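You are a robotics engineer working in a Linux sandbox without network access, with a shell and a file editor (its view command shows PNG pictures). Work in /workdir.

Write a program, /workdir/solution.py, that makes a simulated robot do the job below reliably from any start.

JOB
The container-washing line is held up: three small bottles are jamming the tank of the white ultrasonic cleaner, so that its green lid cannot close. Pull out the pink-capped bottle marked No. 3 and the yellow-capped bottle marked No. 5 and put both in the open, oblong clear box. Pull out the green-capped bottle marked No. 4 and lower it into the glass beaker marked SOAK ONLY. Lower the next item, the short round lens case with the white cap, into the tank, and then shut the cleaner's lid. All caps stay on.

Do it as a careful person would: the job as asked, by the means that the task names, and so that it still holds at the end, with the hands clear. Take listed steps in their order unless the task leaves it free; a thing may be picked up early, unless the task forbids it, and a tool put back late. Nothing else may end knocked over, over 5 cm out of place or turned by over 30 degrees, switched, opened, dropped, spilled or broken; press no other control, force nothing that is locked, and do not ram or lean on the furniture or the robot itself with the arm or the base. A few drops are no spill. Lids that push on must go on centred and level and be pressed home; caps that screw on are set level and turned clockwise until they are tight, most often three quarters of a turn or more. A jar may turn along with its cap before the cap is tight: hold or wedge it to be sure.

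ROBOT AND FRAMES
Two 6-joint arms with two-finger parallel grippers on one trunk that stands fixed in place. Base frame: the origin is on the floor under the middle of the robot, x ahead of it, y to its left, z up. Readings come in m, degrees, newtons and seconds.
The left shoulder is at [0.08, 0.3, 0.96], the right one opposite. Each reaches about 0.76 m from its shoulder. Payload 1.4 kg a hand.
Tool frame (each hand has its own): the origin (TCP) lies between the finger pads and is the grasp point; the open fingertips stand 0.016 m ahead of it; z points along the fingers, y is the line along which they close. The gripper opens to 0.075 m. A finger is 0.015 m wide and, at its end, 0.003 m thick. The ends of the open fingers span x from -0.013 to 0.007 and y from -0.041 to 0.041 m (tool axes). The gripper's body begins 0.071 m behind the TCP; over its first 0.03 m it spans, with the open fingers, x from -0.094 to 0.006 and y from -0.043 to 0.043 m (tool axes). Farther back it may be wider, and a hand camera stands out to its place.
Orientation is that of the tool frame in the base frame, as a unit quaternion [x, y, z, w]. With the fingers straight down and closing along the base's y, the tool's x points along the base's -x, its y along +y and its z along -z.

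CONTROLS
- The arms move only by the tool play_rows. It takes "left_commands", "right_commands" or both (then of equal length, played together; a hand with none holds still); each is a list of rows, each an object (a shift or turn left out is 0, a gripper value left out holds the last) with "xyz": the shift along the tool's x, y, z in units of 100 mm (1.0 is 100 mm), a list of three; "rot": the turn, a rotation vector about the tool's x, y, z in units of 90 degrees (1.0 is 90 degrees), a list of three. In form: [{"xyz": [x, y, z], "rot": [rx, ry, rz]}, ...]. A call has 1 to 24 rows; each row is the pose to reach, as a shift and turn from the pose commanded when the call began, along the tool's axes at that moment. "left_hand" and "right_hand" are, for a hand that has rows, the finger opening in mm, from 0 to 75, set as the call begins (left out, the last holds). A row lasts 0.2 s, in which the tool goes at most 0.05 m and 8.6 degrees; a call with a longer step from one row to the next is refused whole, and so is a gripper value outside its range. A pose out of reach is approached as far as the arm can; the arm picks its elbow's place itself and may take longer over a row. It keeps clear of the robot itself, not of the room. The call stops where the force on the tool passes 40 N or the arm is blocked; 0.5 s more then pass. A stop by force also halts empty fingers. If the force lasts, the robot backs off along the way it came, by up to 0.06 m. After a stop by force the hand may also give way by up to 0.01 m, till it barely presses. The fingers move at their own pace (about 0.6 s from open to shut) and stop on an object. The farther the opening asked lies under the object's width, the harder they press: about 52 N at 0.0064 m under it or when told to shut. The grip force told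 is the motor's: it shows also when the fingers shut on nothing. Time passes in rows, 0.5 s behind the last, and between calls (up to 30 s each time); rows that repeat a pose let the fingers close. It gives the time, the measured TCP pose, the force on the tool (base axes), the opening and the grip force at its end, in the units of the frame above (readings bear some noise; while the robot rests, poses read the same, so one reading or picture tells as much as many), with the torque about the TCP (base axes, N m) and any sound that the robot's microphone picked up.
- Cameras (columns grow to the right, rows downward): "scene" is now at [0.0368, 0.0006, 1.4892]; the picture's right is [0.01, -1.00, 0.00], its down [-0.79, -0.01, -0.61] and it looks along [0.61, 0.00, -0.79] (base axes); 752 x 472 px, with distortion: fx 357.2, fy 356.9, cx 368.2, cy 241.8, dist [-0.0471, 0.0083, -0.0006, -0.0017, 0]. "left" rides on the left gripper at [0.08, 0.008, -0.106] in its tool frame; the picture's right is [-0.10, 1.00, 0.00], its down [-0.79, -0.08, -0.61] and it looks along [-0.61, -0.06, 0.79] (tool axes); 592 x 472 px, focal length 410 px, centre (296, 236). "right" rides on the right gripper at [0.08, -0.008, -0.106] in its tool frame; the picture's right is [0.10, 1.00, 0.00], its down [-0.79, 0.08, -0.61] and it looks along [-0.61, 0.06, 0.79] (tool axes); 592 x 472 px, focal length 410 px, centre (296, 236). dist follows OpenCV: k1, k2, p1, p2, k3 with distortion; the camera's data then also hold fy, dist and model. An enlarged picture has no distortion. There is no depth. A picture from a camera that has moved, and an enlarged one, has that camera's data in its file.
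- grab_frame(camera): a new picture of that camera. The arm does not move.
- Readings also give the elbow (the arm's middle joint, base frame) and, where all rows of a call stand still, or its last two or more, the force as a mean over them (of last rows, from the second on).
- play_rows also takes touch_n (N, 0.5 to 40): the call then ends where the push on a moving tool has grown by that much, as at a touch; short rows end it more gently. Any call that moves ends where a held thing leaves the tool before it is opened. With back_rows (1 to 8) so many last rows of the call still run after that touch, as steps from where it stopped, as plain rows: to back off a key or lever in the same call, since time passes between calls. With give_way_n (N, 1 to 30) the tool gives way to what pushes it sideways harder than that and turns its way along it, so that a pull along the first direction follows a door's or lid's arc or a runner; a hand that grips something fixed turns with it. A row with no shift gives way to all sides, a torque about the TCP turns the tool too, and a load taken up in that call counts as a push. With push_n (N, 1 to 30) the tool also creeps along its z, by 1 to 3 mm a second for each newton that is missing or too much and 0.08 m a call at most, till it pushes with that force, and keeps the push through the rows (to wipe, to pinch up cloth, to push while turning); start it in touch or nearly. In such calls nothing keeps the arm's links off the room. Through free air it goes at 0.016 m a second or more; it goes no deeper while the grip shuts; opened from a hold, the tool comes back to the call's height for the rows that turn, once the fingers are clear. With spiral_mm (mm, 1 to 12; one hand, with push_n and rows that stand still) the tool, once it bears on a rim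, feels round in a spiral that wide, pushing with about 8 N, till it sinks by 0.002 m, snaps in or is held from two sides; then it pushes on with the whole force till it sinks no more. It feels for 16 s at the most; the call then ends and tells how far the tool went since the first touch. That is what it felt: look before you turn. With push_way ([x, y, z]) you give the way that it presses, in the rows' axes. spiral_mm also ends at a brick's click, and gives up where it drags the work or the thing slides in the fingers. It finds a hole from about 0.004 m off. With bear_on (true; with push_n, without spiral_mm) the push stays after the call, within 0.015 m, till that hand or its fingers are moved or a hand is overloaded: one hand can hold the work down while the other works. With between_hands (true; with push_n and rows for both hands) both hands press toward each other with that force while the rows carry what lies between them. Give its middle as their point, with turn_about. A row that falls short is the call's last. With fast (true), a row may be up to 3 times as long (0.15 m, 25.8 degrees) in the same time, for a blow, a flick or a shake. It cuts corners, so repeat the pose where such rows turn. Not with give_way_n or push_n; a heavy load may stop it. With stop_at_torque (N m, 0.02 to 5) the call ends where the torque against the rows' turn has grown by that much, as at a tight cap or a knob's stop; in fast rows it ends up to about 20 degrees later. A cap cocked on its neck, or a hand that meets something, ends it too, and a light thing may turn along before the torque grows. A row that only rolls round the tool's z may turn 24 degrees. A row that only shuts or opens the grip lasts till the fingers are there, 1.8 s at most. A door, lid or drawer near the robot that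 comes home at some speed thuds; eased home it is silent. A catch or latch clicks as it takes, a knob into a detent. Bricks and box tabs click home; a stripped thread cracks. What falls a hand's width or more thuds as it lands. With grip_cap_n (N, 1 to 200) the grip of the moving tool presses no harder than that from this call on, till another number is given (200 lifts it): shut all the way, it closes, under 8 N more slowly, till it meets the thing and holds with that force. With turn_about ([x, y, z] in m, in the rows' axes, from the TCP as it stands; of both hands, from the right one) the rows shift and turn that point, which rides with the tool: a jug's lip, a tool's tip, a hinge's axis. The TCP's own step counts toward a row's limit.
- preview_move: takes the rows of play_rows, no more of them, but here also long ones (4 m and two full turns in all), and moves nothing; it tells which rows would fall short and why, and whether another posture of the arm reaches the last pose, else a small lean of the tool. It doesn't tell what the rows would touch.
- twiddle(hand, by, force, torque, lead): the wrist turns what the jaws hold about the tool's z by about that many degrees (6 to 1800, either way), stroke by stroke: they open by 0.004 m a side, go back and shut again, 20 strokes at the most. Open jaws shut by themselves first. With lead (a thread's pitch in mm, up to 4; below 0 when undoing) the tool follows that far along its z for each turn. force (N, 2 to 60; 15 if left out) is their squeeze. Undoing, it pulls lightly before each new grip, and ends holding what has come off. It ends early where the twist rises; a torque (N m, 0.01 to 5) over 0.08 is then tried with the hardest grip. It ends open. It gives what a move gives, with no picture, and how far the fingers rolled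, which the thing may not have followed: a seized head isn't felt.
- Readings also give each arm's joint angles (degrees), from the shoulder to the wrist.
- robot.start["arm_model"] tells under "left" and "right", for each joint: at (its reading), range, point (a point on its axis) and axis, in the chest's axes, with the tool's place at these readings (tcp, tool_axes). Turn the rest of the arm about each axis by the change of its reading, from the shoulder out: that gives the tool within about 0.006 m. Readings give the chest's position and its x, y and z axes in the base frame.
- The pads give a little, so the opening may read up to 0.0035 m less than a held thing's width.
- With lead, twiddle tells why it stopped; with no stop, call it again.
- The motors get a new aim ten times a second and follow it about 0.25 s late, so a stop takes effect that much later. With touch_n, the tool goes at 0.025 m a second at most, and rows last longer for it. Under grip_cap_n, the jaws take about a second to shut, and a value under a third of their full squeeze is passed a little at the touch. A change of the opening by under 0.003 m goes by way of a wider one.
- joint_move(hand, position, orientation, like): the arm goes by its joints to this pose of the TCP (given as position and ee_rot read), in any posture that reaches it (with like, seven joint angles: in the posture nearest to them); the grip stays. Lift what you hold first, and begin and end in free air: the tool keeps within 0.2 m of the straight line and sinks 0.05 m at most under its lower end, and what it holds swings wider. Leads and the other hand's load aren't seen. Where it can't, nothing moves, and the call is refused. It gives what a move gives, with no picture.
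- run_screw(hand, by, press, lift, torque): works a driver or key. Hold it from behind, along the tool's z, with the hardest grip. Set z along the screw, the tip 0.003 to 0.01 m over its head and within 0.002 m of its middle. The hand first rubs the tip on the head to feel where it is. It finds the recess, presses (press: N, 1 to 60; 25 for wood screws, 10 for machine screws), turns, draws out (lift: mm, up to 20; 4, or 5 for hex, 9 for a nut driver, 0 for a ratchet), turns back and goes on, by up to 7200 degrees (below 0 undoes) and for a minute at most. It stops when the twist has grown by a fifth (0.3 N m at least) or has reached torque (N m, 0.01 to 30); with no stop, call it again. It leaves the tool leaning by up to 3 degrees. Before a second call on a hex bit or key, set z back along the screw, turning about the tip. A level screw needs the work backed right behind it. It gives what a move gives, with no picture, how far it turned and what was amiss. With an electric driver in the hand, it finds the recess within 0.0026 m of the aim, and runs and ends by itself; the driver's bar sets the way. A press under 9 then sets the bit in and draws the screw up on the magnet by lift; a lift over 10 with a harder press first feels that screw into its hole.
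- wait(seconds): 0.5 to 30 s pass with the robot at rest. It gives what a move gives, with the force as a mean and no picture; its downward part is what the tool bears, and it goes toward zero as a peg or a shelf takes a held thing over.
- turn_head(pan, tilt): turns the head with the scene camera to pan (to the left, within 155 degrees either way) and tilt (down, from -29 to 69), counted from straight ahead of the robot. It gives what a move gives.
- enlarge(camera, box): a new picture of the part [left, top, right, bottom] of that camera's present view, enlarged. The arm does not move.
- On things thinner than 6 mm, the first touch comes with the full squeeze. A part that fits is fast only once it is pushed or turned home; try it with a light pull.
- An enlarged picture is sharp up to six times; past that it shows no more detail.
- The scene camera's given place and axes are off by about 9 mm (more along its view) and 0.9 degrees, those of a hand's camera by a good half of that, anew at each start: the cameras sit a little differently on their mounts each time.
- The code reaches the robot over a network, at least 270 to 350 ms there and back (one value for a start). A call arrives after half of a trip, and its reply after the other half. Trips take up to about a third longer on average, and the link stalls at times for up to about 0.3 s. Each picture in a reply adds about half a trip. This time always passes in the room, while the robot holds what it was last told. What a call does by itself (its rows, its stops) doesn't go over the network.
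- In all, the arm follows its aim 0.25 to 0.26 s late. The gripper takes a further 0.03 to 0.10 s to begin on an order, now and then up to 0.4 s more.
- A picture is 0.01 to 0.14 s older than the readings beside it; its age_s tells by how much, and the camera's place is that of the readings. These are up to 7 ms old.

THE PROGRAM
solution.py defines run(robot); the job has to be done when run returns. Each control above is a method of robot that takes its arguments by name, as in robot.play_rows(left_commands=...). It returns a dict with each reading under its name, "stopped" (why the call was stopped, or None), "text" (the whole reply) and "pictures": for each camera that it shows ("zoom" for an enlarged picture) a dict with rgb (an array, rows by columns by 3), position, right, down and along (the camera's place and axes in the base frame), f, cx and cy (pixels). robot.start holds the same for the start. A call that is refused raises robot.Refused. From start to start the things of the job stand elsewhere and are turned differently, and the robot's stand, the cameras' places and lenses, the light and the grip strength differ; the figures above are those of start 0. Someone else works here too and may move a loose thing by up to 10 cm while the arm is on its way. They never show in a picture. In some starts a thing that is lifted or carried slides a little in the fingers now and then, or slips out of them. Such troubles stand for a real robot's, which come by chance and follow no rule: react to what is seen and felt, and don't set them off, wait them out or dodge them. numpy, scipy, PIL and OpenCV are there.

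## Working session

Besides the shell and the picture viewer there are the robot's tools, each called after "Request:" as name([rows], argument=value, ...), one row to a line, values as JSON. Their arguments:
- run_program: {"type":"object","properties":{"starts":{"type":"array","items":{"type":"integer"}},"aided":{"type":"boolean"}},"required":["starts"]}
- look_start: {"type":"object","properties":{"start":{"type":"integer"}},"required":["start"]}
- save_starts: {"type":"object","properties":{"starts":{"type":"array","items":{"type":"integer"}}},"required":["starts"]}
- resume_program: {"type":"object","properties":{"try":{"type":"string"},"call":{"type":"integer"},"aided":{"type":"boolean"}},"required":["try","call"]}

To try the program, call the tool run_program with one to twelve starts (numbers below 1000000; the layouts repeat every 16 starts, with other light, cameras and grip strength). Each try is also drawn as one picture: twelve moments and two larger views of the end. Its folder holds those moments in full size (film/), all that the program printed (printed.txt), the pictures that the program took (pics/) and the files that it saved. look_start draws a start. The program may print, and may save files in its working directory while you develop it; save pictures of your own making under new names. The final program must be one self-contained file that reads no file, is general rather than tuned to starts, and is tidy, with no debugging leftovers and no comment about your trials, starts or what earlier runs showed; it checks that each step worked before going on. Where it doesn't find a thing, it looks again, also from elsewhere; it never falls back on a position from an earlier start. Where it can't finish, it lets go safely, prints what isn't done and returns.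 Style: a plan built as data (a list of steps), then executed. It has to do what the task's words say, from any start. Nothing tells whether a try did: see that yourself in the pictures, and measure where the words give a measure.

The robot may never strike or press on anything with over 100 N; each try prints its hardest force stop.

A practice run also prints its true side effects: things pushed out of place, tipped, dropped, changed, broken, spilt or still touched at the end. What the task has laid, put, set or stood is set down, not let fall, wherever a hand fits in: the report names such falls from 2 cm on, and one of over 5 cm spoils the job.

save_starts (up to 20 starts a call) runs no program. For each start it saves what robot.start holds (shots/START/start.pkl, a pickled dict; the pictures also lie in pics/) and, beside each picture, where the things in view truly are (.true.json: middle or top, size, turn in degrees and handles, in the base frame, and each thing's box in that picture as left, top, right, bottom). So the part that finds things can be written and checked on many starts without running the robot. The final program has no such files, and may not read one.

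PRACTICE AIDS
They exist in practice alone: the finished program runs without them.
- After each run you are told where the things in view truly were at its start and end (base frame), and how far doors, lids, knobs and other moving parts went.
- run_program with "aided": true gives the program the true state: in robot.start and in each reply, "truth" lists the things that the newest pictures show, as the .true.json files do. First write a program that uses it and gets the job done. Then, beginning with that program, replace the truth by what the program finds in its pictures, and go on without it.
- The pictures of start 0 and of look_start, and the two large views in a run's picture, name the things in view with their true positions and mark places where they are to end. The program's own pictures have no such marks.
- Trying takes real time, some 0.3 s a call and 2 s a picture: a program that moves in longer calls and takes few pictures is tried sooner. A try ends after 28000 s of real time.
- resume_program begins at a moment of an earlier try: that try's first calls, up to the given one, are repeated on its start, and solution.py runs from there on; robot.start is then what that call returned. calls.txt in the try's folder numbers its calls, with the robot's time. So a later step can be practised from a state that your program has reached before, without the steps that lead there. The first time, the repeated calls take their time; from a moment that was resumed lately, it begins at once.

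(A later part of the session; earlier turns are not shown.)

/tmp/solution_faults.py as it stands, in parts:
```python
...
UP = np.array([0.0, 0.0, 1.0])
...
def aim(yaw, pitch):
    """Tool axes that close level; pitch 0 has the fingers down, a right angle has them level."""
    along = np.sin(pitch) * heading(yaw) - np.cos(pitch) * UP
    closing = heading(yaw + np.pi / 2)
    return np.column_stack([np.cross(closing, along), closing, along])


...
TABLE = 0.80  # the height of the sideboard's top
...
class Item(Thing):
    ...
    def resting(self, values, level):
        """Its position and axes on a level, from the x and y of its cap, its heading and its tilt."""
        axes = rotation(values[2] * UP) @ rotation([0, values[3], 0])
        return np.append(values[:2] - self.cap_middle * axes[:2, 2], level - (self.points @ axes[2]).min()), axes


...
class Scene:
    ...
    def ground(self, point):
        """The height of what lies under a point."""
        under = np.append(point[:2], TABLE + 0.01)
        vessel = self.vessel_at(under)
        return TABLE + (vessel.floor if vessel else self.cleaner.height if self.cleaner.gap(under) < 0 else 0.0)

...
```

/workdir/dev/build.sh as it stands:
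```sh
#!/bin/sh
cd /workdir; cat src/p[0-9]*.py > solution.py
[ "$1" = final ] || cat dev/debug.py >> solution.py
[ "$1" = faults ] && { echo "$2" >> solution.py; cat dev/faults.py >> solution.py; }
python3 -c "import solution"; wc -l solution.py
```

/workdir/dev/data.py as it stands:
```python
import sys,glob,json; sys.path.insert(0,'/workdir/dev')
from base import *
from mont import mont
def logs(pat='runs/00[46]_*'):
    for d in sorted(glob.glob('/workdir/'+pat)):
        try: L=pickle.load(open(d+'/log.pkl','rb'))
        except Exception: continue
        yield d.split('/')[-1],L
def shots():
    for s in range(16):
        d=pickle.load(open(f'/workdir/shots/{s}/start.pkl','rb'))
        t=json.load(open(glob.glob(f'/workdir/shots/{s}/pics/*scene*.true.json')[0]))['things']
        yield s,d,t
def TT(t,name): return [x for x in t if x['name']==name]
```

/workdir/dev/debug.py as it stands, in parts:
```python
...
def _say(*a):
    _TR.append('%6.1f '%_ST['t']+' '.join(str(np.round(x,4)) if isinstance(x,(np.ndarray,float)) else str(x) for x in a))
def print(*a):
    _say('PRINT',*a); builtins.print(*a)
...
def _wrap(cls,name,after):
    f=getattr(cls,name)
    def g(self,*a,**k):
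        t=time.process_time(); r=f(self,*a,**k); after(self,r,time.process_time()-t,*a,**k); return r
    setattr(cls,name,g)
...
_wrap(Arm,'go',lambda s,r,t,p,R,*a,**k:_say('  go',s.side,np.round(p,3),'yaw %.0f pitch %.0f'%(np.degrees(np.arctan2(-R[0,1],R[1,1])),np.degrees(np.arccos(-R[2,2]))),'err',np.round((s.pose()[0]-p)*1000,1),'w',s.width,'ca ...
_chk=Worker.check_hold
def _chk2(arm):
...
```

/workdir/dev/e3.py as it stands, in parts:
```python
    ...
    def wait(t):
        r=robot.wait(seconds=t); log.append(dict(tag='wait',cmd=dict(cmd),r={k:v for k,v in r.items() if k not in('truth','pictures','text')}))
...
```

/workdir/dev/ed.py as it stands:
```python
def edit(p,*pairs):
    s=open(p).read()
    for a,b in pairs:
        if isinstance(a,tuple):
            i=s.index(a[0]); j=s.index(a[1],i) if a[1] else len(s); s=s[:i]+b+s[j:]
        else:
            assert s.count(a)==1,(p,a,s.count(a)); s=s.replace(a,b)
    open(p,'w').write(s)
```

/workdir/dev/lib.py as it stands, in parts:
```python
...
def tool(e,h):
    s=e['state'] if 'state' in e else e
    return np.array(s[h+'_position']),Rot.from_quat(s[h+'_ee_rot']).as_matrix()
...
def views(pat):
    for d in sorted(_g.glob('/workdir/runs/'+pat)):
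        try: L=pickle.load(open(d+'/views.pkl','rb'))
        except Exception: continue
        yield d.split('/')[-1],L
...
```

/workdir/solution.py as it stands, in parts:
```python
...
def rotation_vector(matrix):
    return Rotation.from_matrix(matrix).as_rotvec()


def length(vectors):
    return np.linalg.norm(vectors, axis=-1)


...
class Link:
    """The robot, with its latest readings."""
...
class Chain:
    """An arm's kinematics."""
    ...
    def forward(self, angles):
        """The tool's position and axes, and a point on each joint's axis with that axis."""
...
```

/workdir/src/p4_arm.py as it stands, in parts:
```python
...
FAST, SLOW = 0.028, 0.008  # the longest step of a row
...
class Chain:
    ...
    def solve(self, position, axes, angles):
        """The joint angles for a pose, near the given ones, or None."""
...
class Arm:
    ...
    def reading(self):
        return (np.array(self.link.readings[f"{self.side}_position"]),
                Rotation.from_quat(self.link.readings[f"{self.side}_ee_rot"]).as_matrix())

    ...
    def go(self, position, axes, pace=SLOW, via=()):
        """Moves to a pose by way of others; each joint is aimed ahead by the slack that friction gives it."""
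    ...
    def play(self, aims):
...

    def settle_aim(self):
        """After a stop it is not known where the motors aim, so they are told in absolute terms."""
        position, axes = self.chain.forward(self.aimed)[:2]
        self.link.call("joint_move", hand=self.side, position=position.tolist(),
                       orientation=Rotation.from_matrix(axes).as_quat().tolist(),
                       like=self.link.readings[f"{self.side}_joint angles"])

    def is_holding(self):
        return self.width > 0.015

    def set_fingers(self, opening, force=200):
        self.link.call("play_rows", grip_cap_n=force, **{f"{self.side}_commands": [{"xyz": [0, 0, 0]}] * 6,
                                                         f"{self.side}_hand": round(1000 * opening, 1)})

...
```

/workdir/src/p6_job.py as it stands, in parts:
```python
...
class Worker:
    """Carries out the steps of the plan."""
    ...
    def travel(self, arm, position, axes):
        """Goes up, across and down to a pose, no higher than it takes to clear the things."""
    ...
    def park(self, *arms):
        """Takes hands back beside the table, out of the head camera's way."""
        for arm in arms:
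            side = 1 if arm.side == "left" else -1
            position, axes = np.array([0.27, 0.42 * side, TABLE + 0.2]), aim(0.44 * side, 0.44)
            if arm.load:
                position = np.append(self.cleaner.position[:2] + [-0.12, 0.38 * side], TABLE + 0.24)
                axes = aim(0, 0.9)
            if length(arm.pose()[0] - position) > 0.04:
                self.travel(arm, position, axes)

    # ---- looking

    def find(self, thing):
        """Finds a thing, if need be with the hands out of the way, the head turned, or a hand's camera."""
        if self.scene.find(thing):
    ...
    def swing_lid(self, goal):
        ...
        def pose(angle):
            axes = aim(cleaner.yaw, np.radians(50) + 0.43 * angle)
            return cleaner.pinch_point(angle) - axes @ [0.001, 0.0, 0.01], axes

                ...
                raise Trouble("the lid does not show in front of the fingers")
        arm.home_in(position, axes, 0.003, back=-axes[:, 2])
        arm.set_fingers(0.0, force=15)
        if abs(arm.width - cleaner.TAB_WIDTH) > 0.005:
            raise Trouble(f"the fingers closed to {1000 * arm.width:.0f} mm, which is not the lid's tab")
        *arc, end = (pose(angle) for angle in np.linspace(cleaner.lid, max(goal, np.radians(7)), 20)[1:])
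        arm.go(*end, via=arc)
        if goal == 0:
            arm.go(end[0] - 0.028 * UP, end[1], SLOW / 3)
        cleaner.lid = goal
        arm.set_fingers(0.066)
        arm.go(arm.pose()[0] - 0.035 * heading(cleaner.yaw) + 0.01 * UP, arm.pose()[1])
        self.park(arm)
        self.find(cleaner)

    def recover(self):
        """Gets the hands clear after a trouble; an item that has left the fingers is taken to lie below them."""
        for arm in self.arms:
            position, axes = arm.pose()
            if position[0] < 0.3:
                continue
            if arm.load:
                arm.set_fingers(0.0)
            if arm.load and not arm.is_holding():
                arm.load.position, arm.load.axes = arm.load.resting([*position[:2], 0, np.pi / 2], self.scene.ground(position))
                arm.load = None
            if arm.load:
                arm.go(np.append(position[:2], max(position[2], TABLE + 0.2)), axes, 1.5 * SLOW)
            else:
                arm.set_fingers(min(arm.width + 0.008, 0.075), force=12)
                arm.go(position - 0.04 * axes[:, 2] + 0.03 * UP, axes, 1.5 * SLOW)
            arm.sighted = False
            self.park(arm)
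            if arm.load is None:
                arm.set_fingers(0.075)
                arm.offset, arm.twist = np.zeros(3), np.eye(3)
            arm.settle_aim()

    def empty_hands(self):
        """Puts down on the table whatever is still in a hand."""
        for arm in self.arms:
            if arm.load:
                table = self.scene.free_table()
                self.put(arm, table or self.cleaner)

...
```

```bash
cd /workdir && cat > /tmp/probe_tail.py <<'E'

def run(robot):
    for r in (robot.start, robot.wait(seconds=2)):
        print([r[k] for k in ('time','left_position','left_ee_rot','left_joint angles','left_contact_force')], r.get('stopped'))
E
cat src/p[0-9]*.py /tmp/probe_tail.py > solution.py; python3 - <<'E'
import sys; sys.path.insert(0,'/workdir/dev')
from lib import *
st=pickle.load(open('/workdir/shots/3/start.pkl','rb'))
for name,L in views('02[68]_start211'):
    last=None
    for e in L:
        if not e['model']: continue
        s=e['state']; a=e['model']['arms']['left']
        ch=Chain(s['arm_model']['left'],np.array([0,0,0.96]))
        p,R=tool(e,'left'); q,Q=ch.forward(a['aimed'])[:2]
        if last is None or length(p-last)>0.001:
            if p[0]<0.3 or s['time']>400: print(name[:3],s['time'],p,'read-aimed',np.round(1000*(p-q),1),np.round(np.degrees(rotation_vector(R@Q.T)),1))
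        last=p
E
```

```text
Traceback (most recent call last):
  File "<stdin>", line 9, in <module>
KeyError: 'arm_model'
```

Request:
resume_program(try="026_start211", call=236)

```text
start 211: the program ran to its end; ended at 480 s after 1 calls; force stops 0; side effects: none; picture: runs/030_start211/film.png
truly, at the start (base frame, m): travel bottle middle [0.65, 0.088, 0.902], turned -90.0 degrees; travel box middle [0.556, 0.274, 0.83], turned 14.0 degrees; travel bottle middle [0.65, 0.04, 0.902], turned -90.0 degrees; travel bottle middle [0.65, -0.008, 0.902], turned -90.0 degrees; soaking beaker middle [0.495, -0.147, 0.847], turned 76.0 degrees; ultrasonic cleaner middle [0.652, 0.04, 0.859], turned -90.0 degrees; ultrasonic cleaner lid middle [0.717, 0.04, 0.99], turned to 88.0 degrees (shut 0.0, open 105.0); dial middle [0.52, -0.33, 0.848], turned to 0.0 degrees (shut 0.0, open 355.0); kitchen timer middle [0.52, -0.33, 0.817], turned -90.0 degrees; sponge middle [0.52, 0.54, 0.816]; lens case cap middle [0.49, -0.04, 0.833], turned -90.0 degrees; ultrasonic cleaner time key middle [0.582, 0.084, 0.853], slid to -0.0 (shut 0.0, open 0.002); travel bottle cap middle [0.65, 0.088, 0.935], turned -90.0 degrees; ultrasonic cleaner start key middle [0.582, -0.004, 0.853], slid to -0.0 (shut 0.0, open 0.002); kitchen roll middle [0.75, -0.33, 0.915], turned -90.0 degrees; top sideboard drawer middle [0.561, 0.11, 0.631], slid to 0.0 (shut 0.0, open 0.308)
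truly, at the end (base frame, m): travel bottle middle [0.587, 0.276, 0.844], turned -44.0 degrees; travel box middle [0.556, 0.274, 0.83], turned 14.0 degrees; travel bottle middle [0.539, 0.262, 0.844], turned -42.0 degrees; soaking beaker middle [0.495, -0.147, 0.847], turned 76.0 degrees; ultrasonic cleaner middle [0.651, 0.039, 0.859], turned -90.0 degrees; ultrasonic cleaner lid middle [0.649, 0.039, 0.924], turned to -0.0 degrees (shut 0.0, open 105.0); dial middle [0.52, -0.33, 0.848], turned to 0.0 degrees (shut 0.0, open 355.0); kitchen timer middle [0.52, -0.33, 0.817], turned -90.0 degrees; travel bottle cap middle [0.539, 0.262, 0.877], turned -42.0 degrees; sponge middle [0.52, 0.54, 0.816]; travel bottle cap middle [0.587, 0.276, 0.877], turned -44.0 degrees; travel bottle cap middle [0.488, -0.149, 0.877], turned -115.0 degrees
truly, parts that move: ultrasonic cleaner lid turns from 0 (shut) to 105 (open) degrees: 88 at the start, -0 to 88 on the way, -0 at the end; dial turns from 0 (shut) to 355 (open) degrees: 0 at the start, 0 to 0 on the way, 0 at the end; ultrasonic cleaner time key slides from 0 (shut) to 2 (open) mm: -0 at the start, -0 to -0 on the way, -0 at the end; ultrasonic cleaner start key slides from 0 (shut) to 2 (open) mm: -0 at the start, -0 to -0 on the way, -0 at the end; top sideboard drawer slides from 0 (shut) to 308 (open) mm: 0 at the start, 0 to 0 on the way, 0 at the end; spray bottle trigger turns from 0 (shut) to 20 (open) degrees: -0 at the start, -0 to -0 on the way, -0 at the end; kitchen scale tare button slides from 0 (shut) to 2 (open) mm: -0 at the start, -0 to -0 on the way, -0 at the end
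[477.2, [0.2596, 0.4194, 0.987], [-0.246, 0.946, 0.032, 0.21], [-33.2, -21.7, 0.0, 121.3, 56.2, 85.8, -3.3], [-0.6, -2.4, -1.3]] None
[480.0, [0.2597, 0.4194, 0.9871], [-0.246, 0.946, 0.032, 0.211], [-33.3, -21.7, 0.0, 121.2, 56.2, 85.8, -3.3], [-0.1, -2.1, -1.6]] None
```

```bash
cd /workdir && python3 - <<'E'
import sys; sys.path.insert(0,'dev')
from ed import edit
edit('src/p4_arm.py',
('"""After a stop it is not known where the motors aim, so they are told in absolute terms."""','"""Tells the motors their aim in absolute terms, since rows only count from wherever it has got to."""'))
edit('src/p6_job.py',
("""                self.travel(arm, position, axes)

    # ---- looking
""","""                self.travel(arm, position, axes)
                if length(arm.pose()[0] - position) > 0.009:
                    arm.settle_aim()

    # ---- looking
"""),
(("    def recover(self):","    def empty_hands"),'''    def withdraw(self, arm):
        """Takes a hand away from the work; an item that has left the fingers is taken to lie below them."""
        position, axes = arm.pose()
        if arm.load:
            arm.set_fingers(0.0)
        if arm.load and not arm.is_holding():
            arm.load.position, arm.load.axes = arm.load.resting([*position[:2], 0, np.pi / 2], self.scene.ground(position))
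            arm.load = None
        if arm.load:
            arm.go(np.append(position[:2], max(position[2], TABLE + 0.2)), axes, 1.5 * SLOW)
        else:
            arm.set_fingers(min(arm.width + 0.008, 0.075), force=12)
            arm.go(position - 0.04 * axes[:, 2] + 0.03 * UP, axes, 1.5 * SLOW)
        arm.sighted = False
        self.park(arm)
        if arm.load is None:
            arm.set_fingers(0.075)
            arm.offset, arm.twist = np.zeros(3), np.eye(3)

    def recover(self):
        """Gets the hands clear after a trouble."""
        for arm in self.arms:
            if arm.load or arm.pose()[0][0] > 0.32:
                self.withdraw(arm)
            arm.settle_aim()

'''))
E
dev/build.sh faults "FAULTS=[[('nowhere','beaker')]]; ROWS=16; TILTS=[0]; SALT=1"
```

```text
1724 solution.py
```

Request:
run_program(starts=[205,210], aided=true)

```text
start 205: the program ran to its end; ended at 315 s after 210 calls; force stops 0; side effects: none; picture: runs/031_start205/film.png
truly, at the start (base frame, m): travel bottle middle [0.65, -0.012, 0.902], turned -90.0 degrees; travel box middle [0.634, 0.164, 0.83], turned -97.0 degrees; travel bottle middle [0.65, -0.06, 0.902], turned -90.0 degrees; travel bottle middle [0.65, -0.108, 0.902], turned -90.0 degrees; soaking beaker middle [0.464, -0.223, 0.847], turned 39.0 degrees; lens case middle [0.49, -0.14, 0.818], turned -90.0 degrees; ultrasonic cleaner middle [0.652, -0.06, 0.859], turned -90.0 degrees; ultrasonic cleaner lid middle [0.717, -0.06, 0.99], turned to 88.0 degrees (shut 0.0, open 105.0); dial middle [0.52, -0.43, 0.848], turned to 0.0 degrees (shut 0.0, open 355.0); kitchen timer middle [0.52, -0.43, 0.817], turned -90.0 degrees; lens case cap middle [0.49, -0.14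, 0.833], turned -90.0 degrees; sponge middle [0.52, 0.44, 0.816]; ultrasonic cleaner start key middle [0.582, -0.104, 0.853], slid to -0.0 (shut 0.0, open 0.002); travel bottle cap middle [0.65, -0.108, 0.935], turned -90.0 degrees; ultrasonic cleaner time key middle [0.582, -0.016, 0.853], slid to -0.0 (shut 0.0, open 0.002); spray bottle trigger middle [0.713, 0.32, 1.025], turned to -0.0 degrees (shut 0.0, open 20.0)
truly, at the end (base frame, m): travel bottle middle [0.627, 0.131, 0.844], turned -43.0 degrees; travel box middle [0.634, 0.164, 0.83], turned -97.0 degrees; travel bottle middle [0.628, 0.195, 0.844], turned -35.0 degrees; travel bottle middle [0.518, 0.16, 0.84], turned -81.0 degrees; soaking beaker middle [0.464, -0.223, 0.847], turned 39.0 degrees; lens case middle [0.49, -0.14, 0.818], turned -90.0 degrees; ultrasonic cleaner middle [0.652, -0.06, 0.859], turned -90.0 degrees; ultrasonic cleaner lid middle [0.717, -0.06, 0.99], turned to 88.0 degrees (shut 0.0, open 105.0); dial middle [0.52, -0.43, 0.848], turned to 0.0 degrees (shut 0.0, open 355.0); kitchen timer middle [0.52, -0.43, 0.817], turned -90.0 degrees; sponge middle [0.52, 0.44, 0.816]; travel bottle cap middle [0.518, 0.16, 0.873], turned -81.0 degrees; lens case cap middle [0.49, -0.14, 0.833], turned -90.0 degrees; travel bottle cap middle [0.628, 0.195, 0.877], turned -35.0 degrees
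truly, parts that move: ultrasonic cleaner lid turns from 0 (shut) to 105 (open) degrees: 88 at the start, 88 to 88 on the way, 88 at the end; dial turns from 0 (shut) to 355 (open) degrees: 0 at the start, 0 to 0 on the way, 0 at the end; ultrasonic cleaner start key slides from 0 (shut) to 2 (open) mm: -0 at the start, -0 to -0 on the way, -0 at the end; ultrasonic cleaner time key slides from 0 (shut) to 2 (open) mm: -0 at the start, -0 to -0 on the way, -0 at the end; spray bottle trigger turns from 0 (shut) to 20 (open) degrees: -0 at the start, -0 to -0 on the way, -0 at the end; top sideboard drawer slides from 0 (shut) to 308 (open) mm: 0 at the start, 0 to 0 on the way, 0 at the end
Trouble (lower the green-capped bottle No. 4 into the beaker): the beaker is not where it was seen
Trouble (lower the green-capped bottle No. 4 into the beaker): the beaker is not to be seen
Trouble (lower the green-capped bottle No. 4 into the beaker): the beaker is not to be seen
Trouble (lower the green-capped bottle No. 4 into the beaker): the beaker is not to be seen
Trouble (lower the green-capped bottle No. 4 into the beaker): the beaker is not to be seen
Trouble (lower the green-capped bottle No. 4 into the beaker): the beaker is not to be seen
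Not done: lower the green-capped bottle No. 4 into the beaker; lower the lens case into the tank; check that everything is in its place; shut the cleaner's lid

start 210: the program ran to its end; ended at 323 s after 216 calls; force stops 0; side effects: none; picture: runs/031_start210/film.png
truly, at the start (base frame, m): travel bottle middle [0.65, -0.012, 0.902], turned -90.0 degrees; travel box middle [0.506, 0.2, 0.83], turned -109.0 degrees; travel bottle middle [0.65, -0.06, 0.902], turned -90.0 degrees; travel bottle middle [0.65, -0.108, 0.902], turned -90.0 degrees; soaking beaker middle [0.521, -0.248, 0.847], turned 44.0 degrees; lens case middle [0.49, -0.14, 0.818], turned -90.0 degrees; ultrasonic cleaner middle [0.652, -0.06, 0.859], turned -90.0 degrees; ultrasonic cleaner lid middle [0.717, -0.06, 0.99], turned to 88.0 degrees (shut 0.0, open 105.0); dial middle [0.52, -0.43, 0.848], turned to 0.0 degrees (shut 0.0, open 355.0); kitchen timer middle [0.52, -0.43, 0.817], turned -90.0 degrees; lens case cap middle [0.49, -0.14, 0.833], turned -90.0 degrees; sponge middle [0.52, 0.44, 0.816]; ultrasonic cleaner start key middle [0.582, -0.104, 0.853], slid to -0.0 (shut 0.0, open 0.002); travel bottle cap middle [0.65, -0.108, 0.935], turned -90.0 degrees; ultrasonic cleaner time key middle [0.582, -0.016, 0.853], slid to -0.0 (shut 0.0, open 0.002); spray bottle trigger middle [0.713, 0.32, 1.025], turned to -0.0 degrees (shut 0.0, open 20.0)
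truly, at the end (base frame, m): travel bottle middle [0.515, 0.231, 0.844], turned -34.0 degrees; travel box middle [0.506, 0.2, 0.83], turned -109.0 degrees; travel bottle middle [0.489, 0.165, 0.844], turned -43.0 degrees; travel bottle middle [0.514, 0.053, 0.84], turned -89.0 degrees; soaking beaker middle [0.521, -0.248, 0.847], turned 44.0 degrees; lens case middle [0.49, -0.14, 0.818], turned -90.0 degrees; ultrasonic cleaner middle [0.652, -0.06, 0.859], turned -90.0 degrees; ultrasonic cleaner lid middle [0.717, -0.06, 0.99], turned to 88.0 degrees (shut 0.0, open 105.0); dial middle [0.52, -0.43, 0.848], turned to 0.0 degrees (shut 0.0, open 355.0); kitchen timer middle [0.52, -0.43, 0.817], turned -90.0 degrees; sponge middle [0.52, 0.44, 0.816]; travel bottle cap middle [0.515, 0.231, 0.877], turned -34.0 degrees; travel bottle cap middle [0.489, 0.165, 0.877], turned -43.0 degrees; lens case cap middle [0.49, -0.14, 0.833], turned -90.0 degrees; travel bottle cap middle [0.514, 0.053, 0.873], turned -89.0 degrees; spray bottle trigger middle [0.713, 0.32, 1.025], turned to -0.0 degrees (shut 0.0, open 20.0)
truly, parts that move: ultrasonic cleaner lid turns from 0 (shut) to 105 (open) degrees: 88 at the start, 88 to 88 on the way, 88 at the end; dial turns from 0 (shut) to 355 (open) degrees: 0 at the start, 0 to 0 on the way, 0 at the end; ultrasonic cleaner start key slides from 0 (shut) to 2 (open) mm: -0 at the start, -0 to -0 on the way, -0 at the end; ultrasonic cleaner time key slides from 0 (shut) to 2 (open) mm: -0 at the start, -0 to -0 on the way, -0 at the end; spray bottle trigger turns from 0 (shut) to 20 (open) degrees: -0 at the start, -0 to -0 on the way, -0 at the end; top sideboard drawer slides from 0 (shut) to 308 (open) mm: 0 at the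 start, 0 to 0 on the way, 0 at the end
Trouble (lower the green-capped bottle No. 4 into the beaker): the beaker is not where it was seen
Trouble (lower the green-capped bottle No. 4 into the beaker): the beaker is not to be seen
Trouble (lower the green-capped bottle No. 4 into the beaker): the beaker is not to be seen
Trouble (lower the green-capped bottle No. 4 into the beaker): the beaker is not to be seen
Trouble (lower the green-capped bottle No. 4 into the beaker): the beaker is not to be seen
Trouble (lower the green-capped bottle No. 4 into the beaker): the beaker is not to be seen
Not done: lower the green-capped bottle No. 4 into the beaker; lower the lens case into the tank; check that everything is in its place; shut the cleaner's lid
```

```bash
cd /workdir && cat > /tmp/probe_tail.py <<'E'

def run(robot):
    link=Link(robot); link.readings.setdefault('arm_model',None)
    R=Rotation.from_quat(robot.start['left_ee_rot']).as_matrix()
    def lid():
        r=robot.enlarge(camera='scene',box=[250,100,500,257]); return [t['now'] for t in r.get('truth',[]) if t['name']=='ultrasonic cleaner lid']
    print('lid',lid(),robot.start['left_position'])
    for k in range(7):
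        rows=[{"xyz":(10*(-0.004*(i+1)/8*UP)@R).tolist()} for i in range(8)]
        r=robot.play_rows(left_commands=rows)
        print(k,r['left_position'],r['left_width'],[l for l in r['text'].split('\n') if 'heard' in l],lid())
E
cat src/p[0-9]*.py /tmp/probe_tail.py > solution.py
```

```text
(no output)
```

Request:
resume_program(try="028_start211", call=233, aided=true)

```text
start 211: the program ran to its end; ended at 491 s after 15 calls; force stops 0; side effects: cleaner lid is still touched; picture: runs/032_start211/film.png
truly, at the start (base frame, m): travel bottle middle [0.65, 0.088, 0.902], turned -90.0 degrees; travel box middle [0.556, 0.274, 0.83], turned 14.0 degrees; travel bottle middle [0.65, 0.04, 0.902], turned -90.0 degrees; travel bottle middle [0.65, -0.008, 0.902], turned -90.0 degrees; soaking beaker middle [0.495, -0.147, 0.847], turned 76.0 degrees; ultrasonic cleaner middle [0.652, 0.04, 0.859], turned -90.0 degrees; ultrasonic cleaner lid middle [0.717, 0.04, 0.99], turned to 88.0 degrees (shut 0.0, open 105.0); dial middle [0.52, -0.33, 0.848], turned to 0.0 degrees (shut 0.0, open 355.0); kitchen timer middle [0.52, -0.33, 0.817], turned -90.0 degrees; sponge middle [0.52, 0.54, 0.816]; lens case cap middle [0.49, -0.04, 0.833], turned -90.0 degrees; ultrasonic cleaner time key middle [0.582, 0.084, 0.853], slid to -0.0 (shut 0.0, open 0.002); travel bottle cap middle [0.65, 0.088, 0.935], turned -90.0 degrees; ultrasonic cleaner start key middle [0.582, -0.004, 0.853], slid to -0.0 (shut 0.0, open 0.002); kitchen roll middle [0.75, -0.33, 0.915], turned -90.0 degrees; top sideboard drawer middle [0.561, 0.11, 0.631], slid to 0.0 (shut 0.0, open 0.308)
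truly, at the end (base frame, m): travel box middle [0.556, 0.274, 0.83], turned 14.0 degrees; travel bottle middle [0.541, 0.262, 0.844], turned -43.0 degrees; travel bottle middle [0.497, -0.148, 0.844], turned -131.0 degrees; soaking beaker middle [0.498, -0.146, 0.847], turned 77.0 degrees; ultrasonic cleaner middle [0.65, 0.04, 0.859], turned -91.0 degrees; ultrasonic cleaner lid middle [0.648, 0.04, 0.926], turned to 2.3 degrees (shut 0.0, open 105.0); ultrasonic cleaner time key middle [0.58, 0.085, 0.853], slid to -0.0 (shut 0.0, open 0.002); ultrasonic cleaner start key middle [0.579, -0.003, 0.853], slid to -0.0 (shut 0.0, open 0.002); travel bottle cap middle [0.497, -0.148, 0.877], turned -131.0 degrees; dial middle [0.52, -0.33, 0.848], turned to 0.0 degrees (shut 0.0, open 355.0); ultrasonic cleaner cord middle [0.794, -0.141, 0.827]; top sideboard drawer middle [0.561, 0.11, 0.631], slid to 0.0 (shut 0.0, open 0.308); kitchen timer middle [0.52, -0.33, 0.817], turned -90.0 degrees; ultrasonic cleaner plug middle [0.838, -0.2, 0.96], turned -90.0 degrees; kitchen roll middle [0.75, -0.33, 0.915], turned -90.0 degrees; spray bottle trigger middle [0.713, 0.42, 1.025], turned to -0.0 degrees (shut 0.0, open 20.0)
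truly, parts that move: ultrasonic cleaner lid turns from 0 (shut) to 105 (open) degrees: 88 at the start, -0 to 90.4 on the way, 2.3 at the end; dial turns from 0 (shut) to 355 (open) degrees: 0 at the start, 0 to 0 on the way, 0 at the end; ultrasonic cleaner time key slides from 0 (shut) to 2 (open) mm: -0 at the start, -0 to -0 on the way, -0 at the end; ultrasonic cleaner start key slides from 0 (shut) to 2 (open) mm: -0 at the start, -0 to -0 on the way, -0 at the end; top sideboard drawer slides from 0 (shut) to 308 (open) mm: 0 at the start, 0 to 0 on the way, 0 at the end; spray bottle trigger turns from 0 (shut) to 20 (open) degrees: -0 at the start, -0 to -0 on the way, -0 at the end
lid [12.1] [0.5718, 0.0354, 0.9697]
0 [0.5716, 0.0356, 0.9675] 0.0435 [] [11.1]
1 [0.5709, 0.0358, 0.9641] 0.0436 [] [9.7]
2 [0.5705, 0.036, 0.9605] 0.0436 [] [8.4]
3 [0.5701, 0.0357, 0.9562] 0.0436 [] [6.7]
4 [0.5696, 0.0354, 0.9538] 0.0436 [] [5.5]
5 [0.5694, 0.0358, 0.9501] 0.0436 [] [4.0]
6 [0.5691, 0.0359, 0.9463] 0.0436 [] [2.3]
```

```bash
cd /workdir && cat > /tmp/probe_tail.py <<'E'

def run(robot):
    R=Rotation.from_quat(robot.start['left_ee_rot']).as_matrix()
    def lid():
        r=robot.enlarge(camera='scene',box=[250,100,500,257]); return [t['now'] for t in r.get('truth',[]) if t['name']=='ultrasonic cleaner lid']
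    for k in range(7):
        rows=[{"xyz":(10*(-0.008*(i+1)/8*UP)@R).tolist()} for i in range(8)]
        r=robot.play_rows(left_commands=rows)
        print(k,r['left_position'],r['left_width'],r['left_contact_force'],[l for l in r['text'].split('\n') if 'heard' in l],lid())
E
cat src/p[0-9]*.py /tmp/probe_tail.py > solution.py
```

```text
(no output)
```

Request:
resume_program(try="028_start211", call=233, aided=true)

```text
start 211: the program ran to its end; ended at 491 s after 14 calls; force stops 0; side effects: cleaner lid is still touched; picture: runs/033_start211/film.png
truly, at the start (base frame, m): travel bottle middle [0.65, 0.088, 0.902], turned -90.0 degrees; travel box middle [0.556, 0.274, 0.83], turned 14.0 degrees; travel bottle middle [0.65, 0.04, 0.902], turned -90.0 degrees; travel bottle middle [0.65, -0.008, 0.902], turned -90.0 degrees; soaking beaker middle [0.495, -0.147, 0.847], turned 76.0 degrees; ultrasonic cleaner middle [0.652, 0.04, 0.859], turned -90.0 degrees; ultrasonic cleaner lid middle [0.717, 0.04, 0.99], turned to 88.0 degrees (shut 0.0, open 105.0); dial middle [0.52, -0.33, 0.848], turned to 0.0 degrees (shut 0.0, open 355.0); kitchen timer middle [0.52, -0.33, 0.817], turned -90.0 degrees; sponge middle [0.52, 0.54, 0.816]; lens case cap middle [0.49, -0.04, 0.833], turned -90.0 degrees; ultrasonic cleaner time key middle [0.582, 0.084, 0.853], slid to -0.0 (shut 0.0, open 0.002); travel bottle cap middle [0.65, 0.088, 0.935], turned -90.0 degrees; ultrasonic cleaner start key middle [0.582, -0.004, 0.853], slid to -0.0 (shut 0.0, open 0.002); kitchen roll middle [0.75, -0.33, 0.915], turned -90.0 degrees; top sideboard drawer middle [0.561, 0.11, 0.631], slid to 0.0 (shut 0.0, open 0.308)
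truly, at the end (base frame, m): travel box middle [0.556, 0.274, 0.83], turned 14.0 degrees; travel bottle middle [0.541, 0.262, 0.844], turned -43.0 degrees; travel bottle middle [0.497, -0.148, 0.844], turned -131.0 degrees; soaking beaker middle [0.498, -0.146, 0.847], turned 77.0 degrees; ultrasonic cleaner middle [0.65, 0.04, 0.859], turned -91.0 degrees; ultrasonic cleaner lid middle [0.648, 0.04, 0.924], turned to -0.0 degrees (shut 0.0, open 105.0); ultrasonic cleaner time key middle [0.58, 0.085, 0.853], slid to -0.0 (shut 0.0, open 0.002); ultrasonic cleaner start key middle [0.579, -0.003, 0.853], slid to -0.0 (shut 0.0, open 0.002); travel bottle cap middle [0.497, -0.148, 0.877], turned -131.0 degrees; dial middle [0.52, -0.33, 0.848], turned to 0.0 degrees (shut 0.0, open 355.0); ultrasonic cleaner cord middle [0.794, -0.141, 0.827]; top sideboard drawer middle [0.561, 0.11, 0.631], slid to 0.0 (shut 0.0, open 0.308); kitchen timer middle [0.52, -0.33, 0.817], turned -90.0 degrees; ultrasonic cleaner plug middle [0.838, -0.2, 0.96], turned -90.0 degrees; kitchen roll middle [0.75, -0.33, 0.915], turned -90.0 degrees; spray bottle trigger middle [0.713, 0.42, 1.025], turned to -0.0 degrees (shut 0.0, open 20.0)
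truly, parts that move: ultrasonic cleaner lid turns from 0 (shut) to 105 (open) degrees: 88 at the start, -0 to 88 on the way, -0 at the end; dial turns from 0 (shut) to 355 (open) degrees: 0 at the start, 0 to 0 on the way, 0 at the end; ultrasonic cleaner time key slides from 0 (shut) to 2 (open) mm: -0 at the start, -0 to -0 on the way, -0 at the end; ultrasonic cleaner start key slides from 0 (shut) to 2 (open) mm: -0 at the start, -0 to -0 on the way, -0 at the end; top sideboard drawer slides from 0 (shut) to 308 (open) mm: 0 at the start, 0 to 0 on the way, 0 at the end; spray bottle trigger turns from 0 (shut) to 20 (open) degrees: -0 at the start, -0 to -0 on the way, -0 at the end
0 [0.5708, 0.0357, 0.9631] 0.0437 [2.2, -2.0, 1.9] [] [9.3]
1 [0.5701, 0.0356, 0.957] 0.0435 [0.6, -0.4, 2.8] [] [6.9]
2 [0.5695, 0.0359, 0.9505] 0.0435 [-0.6, -0.4, 3.0] [] [4.3]
3 [0.5687, 0.0359, 0.9421] 0.0435 [-1.0, -0.6, 2.7] ['heard: thud'] [0.4]
4 [0.5689, 0.0358, 0.9403] 0.0433 [0.1, -0.2, 6.7] [] [-0.0]
5 [0.5684, 0.0357, 0.9397] 0.0439 [-2.4, -1.5, 8.6] [] [-0.0]
6 [0.5685, 0.0358, 0.939] 0.0439 [-3.1, -1.5, 11.2] [] [-0.0]
```

```bash
cd /workdir && cat > /tmp/probe_tail.py <<'E'

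def run(robot):
    R=Rotation.from_quat(robot.start['left_ee_rot']).as_matrix()
    def lid():
        r=robot.enlarge(camera='scene',box=[250,100,500,257]); return [t['now'] for t in r.get('truth',[]) if t['name']=='ultrasonic cleaner lid']
    for k in range(4):
        rows=[{"xyz":(10*(-0.012*(i+1)/24*UP)@R).tolist()} for i in range(24)]
        r=robot.play_rows(left_commands=rows)
        print(k,r['left_position'],r['left_width'],r['left_contact_force'],[l for l in r['text'].split('\n') if 'heard' in l],lid())
E
cat src/p[0-9]*.py /tmp/probe_tail.py > solution.py
```

```text
(no output)
```

Request:
resume_program(try="028_start211", call=233, aided=true)

```text
start 211: the program ran to its end; ended at 494 s after 8 calls; force stops 0; side effects: cleaner lid is still touched; picture: runs/034_start211/film.png
truly, at the start (base frame, m): travel bottle middle [0.65, 0.088, 0.902], turned -90.0 degrees; travel box middle [0.556, 0.274, 0.83], turned 14.0 degrees; travel bottle middle [0.65, 0.04, 0.902], turned -90.0 degrees; travel bottle middle [0.65, -0.008, 0.902], turned -90.0 degrees; soaking beaker middle [0.495, -0.147, 0.847], turned 76.0 degrees; ultrasonic cleaner middle [0.652, 0.04, 0.859], turned -90.0 degrees; ultrasonic cleaner lid middle [0.717, 0.04, 0.99], turned to 88.0 degrees (shut 0.0, open 105.0); dial middle [0.52, -0.33, 0.848], turned to 0.0 degrees (shut 0.0, open 355.0); kitchen timer middle [0.52, -0.33, 0.817], turned -90.0 degrees; sponge middle [0.52, 0.54, 0.816]; lens case cap middle [0.49, -0.04, 0.833], turned -90.0 degrees; ultrasonic cleaner time key middle [0.582, 0.084, 0.853], slid to -0.0 (shut 0.0, open 0.002); travel bottle cap middle [0.65, 0.088, 0.935], turned -90.0 degrees; ultrasonic cleaner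 start key middle [0.582, -0.004, 0.853], slid to -0.0 (shut 0.0, open 0.002); kitchen roll middle [0.75, -0.33, 0.915], turned -90.0 degrees; top sideboard drawer middle [0.561, 0.11, 0.631], slid to 0.0 (shut 0.0, open 0.308)
truly, at the end (base frame, m): travel box middle [0.556, 0.274, 0.83], turned 14.0 degrees; travel bottle middle [0.541, 0.262, 0.844], turned -43.0 degrees; travel bottle middle [0.497, -0.148, 0.844], turned -131.0 degrees; soaking beaker middle [0.498, -0.146, 0.847], turned 77.0 degrees; ultrasonic cleaner middle [0.65, 0.04, 0.859], turned -91.0 degrees; ultrasonic cleaner lid middle [0.648, 0.04, 0.924], turned to -0.0 degrees (shut 0.0, open 105.0); ultrasonic cleaner time key middle [0.58, 0.085, 0.853], slid to -0.0 (shut 0.0, open 0.002); ultrasonic cleaner start key middle [0.579, -0.003, 0.853], slid to -0.0 (shut 0.0, open 0.002); travel bottle cap middle [0.497, -0.148, 0.877], turned -131.0 degrees; dial middle [0.52, -0.33, 0.848], turned to 0.0 degrees (shut 0.0, open 355.0); ultrasonic cleaner cord middle [0.794, -0.141, 0.827]; top sideboard drawer middle [0.561, 0.11, 0.631], slid to 0.0 (shut 0.0, open 0.308); kitchen timer middle [0.52, -0.33, 0.817], turned -90.0 degrees; ultrasonic cleaner plug middle [0.838, -0.2, 0.96], turned -90.0 degrees; kitchen roll middle [0.75, -0.33, 0.915], turned -90.0 degrees; spray bottle trigger middle [0.713, 0.42, 1.025], turned to -0.0 degrees (shut 0.0, open 20.0)
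truly, parts that move: ultrasonic cleaner lid turns from 0 (shut) to 105 (open) degrees: 88 at the start, -0 to 88 on the way, -0 at the end; dial turns from 0 (shut) to 355 (open) degrees: 0 at the start, 0 to 0 on the way, 0 at the end; ultrasonic cleaner time key slides from 0 (shut) to 2 (open) mm: -0 at the start, -0 to -0 on the way, -0 at the end; ultrasonic cleaner start key slides from 0 (shut) to 2 (open) mm: -0 at the start, -0 to -0 on the way, -0 at the end; top sideboard drawer slides from 0 (shut) to 308 (open) mm: 0 at the start, 0 to 0 on the way, 0 at the end; spray bottle trigger turns from 0 (shut) to 20 (open) degrees: -0 at the start, -0 to -0 on the way, -0 at the end
0 [0.5703, 0.0354, 0.9602] 0.0437 [1.4, -0.4, 2.4] [] [8.2]
1 [0.5694, 0.0359, 0.95] 0.0436 [-1.3, 0.5, 3.1] [] [4.0]
2 [0.5688, 0.0357, 0.9407] 0.0436 [-0.4, -0.6, 4.6] [] [-0.0]
3 [0.5686, 0.0357, 0.9397] 0.0436 [-3.1, -0.2, 8.0] [] [-0.0]
```

```bash
cd /workdir && python3 - <<'E'
import sys; sys.path.insert(0,'dev')
from ed import edit
edit('src/p4_arm.py',
("""    def settle_aim(self):
""","""    def bear_down(self):
        \"\"\"Creeps straight down till something bears the hand, which then no longer follows its aim.\"\"\"
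        for stroke in range(7):
            height, (position, axes) = self.pose()[0][2], self.chain.forward(self.aimed)[:2]
            lower = self.chain.solve(position - 0.008 * UP, axes, self.aimed)
            if lower is None:
                return
            self.play(np.linspace(self.aimed, lower, 17)[1:])
            if stroke and height - self.pose()[0][2] < 0.003:
                return

    def settle_aim(self):
"""))
edit('src/p6_job.py',("            arm.go(end[0] - 0.028 * UP, end[1], SLOW / 3)\n","            arm.bear_down()\n"))
edit('dev/debug.py',("_chk=Worker.check_hold","_wrap(Arm,'bear_down',lambda s,r,t:_say('  bear',s.side,s.pose()[0],'aim-read',np.round(1000*(s.chain.forward(s.aimed)[0]-s.reading()[0]),1),s.link.readings[s.side+'_contact_force'],'call',_ST['n']))\n_wrap(Arm,'settle_aim',lambda s,r,t:_say('  SETTLE',s.side,s.pose()[0]))\n_chk=Worker.check_hold"))
E
mkdir -p old/src_v2d && cp src/* old/src_v2d/ && dev/build.sh && cat dev/summ.py
```

```text
1643 solution.py
import re,sys,glob,numpy as np,collections
Q=collections.defaultdict(list)
def arr(s): return np.array([float(x) for x in s.strip('[]').split()])
for d in sorted(sum((glob.glob('runs/'+a) for a in sys.argv[1:]),[])):
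    last={}; ev=[]; h=[]
    try: lines=open(d+'/trace.txt').read().split('\n')
    except Exception: continue
    for l in lines:
        t=l[:6].strip()
        m=re.search(r'find (.*?) (True|False) v(\d+) q([\d.,]*) (\[.*?\])?',l)
        if m:
            n=m.group(1)
            if m.group(2)=='False': ev.append(f'{t} NOTFOUND {n} v{m.group(3)}'); continue
            p=arr(m.group(5)); Q['find '+n.split('-')[-1]].append((max(map(float,(m.group(4) or '0').split(','))),d[-3:],m.group(3)))
            if n in last and 0.009<np.linalg.norm(p-last[n]) and abs(p[2]-last[n][2])<0.002: ev.append(f'{t} MOVED {n} {np.round(1000*(p-last[n]))[:2]}')
            last[n]=p
        m=re.search(r'hold v(\d+) q([\d.,]*) grip (\[.*?\]) axis (\[.*?\])',l)
        if m:
            g=np.append(arr(m.group(3)),arr(m.group(4)))
            if h and float(t)-h[0]<40 and (np.abs(g[:3]-h[1][:3]).max()>3.5 or np.abs(g[3:]-h[1][3:]).max()>4): ev.append(f'{t} SLID v{m.group(1)} {np.round(g-h[1])}')
            h=[float(t),g]
        m=re.search(r'correct \w+ v(\d+) q([\d.,]*)',l)
        if m: Q['correct'].append((float(m.group(2).split(',')[-1]),d[-3:],m.group(1)))
        if 'release' in l or ('go' in l and 'w 0.03' in l and h and float(t)-h[0]>45): h=[]
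        if re.search('PRINT|STOP|Traceback',l) and 'job is done' not in l: ev.append(l.strip()[:150])
        if 'SOUND' in l: ev.append(t+l.split('heard:')[-1])
    print(d[5:],'; '.join(ev))
for k,v in Q.items(): print(k,len(v),'med %.2f'%np.median([x[0] for x in v]),sorted(v)[:4])
```

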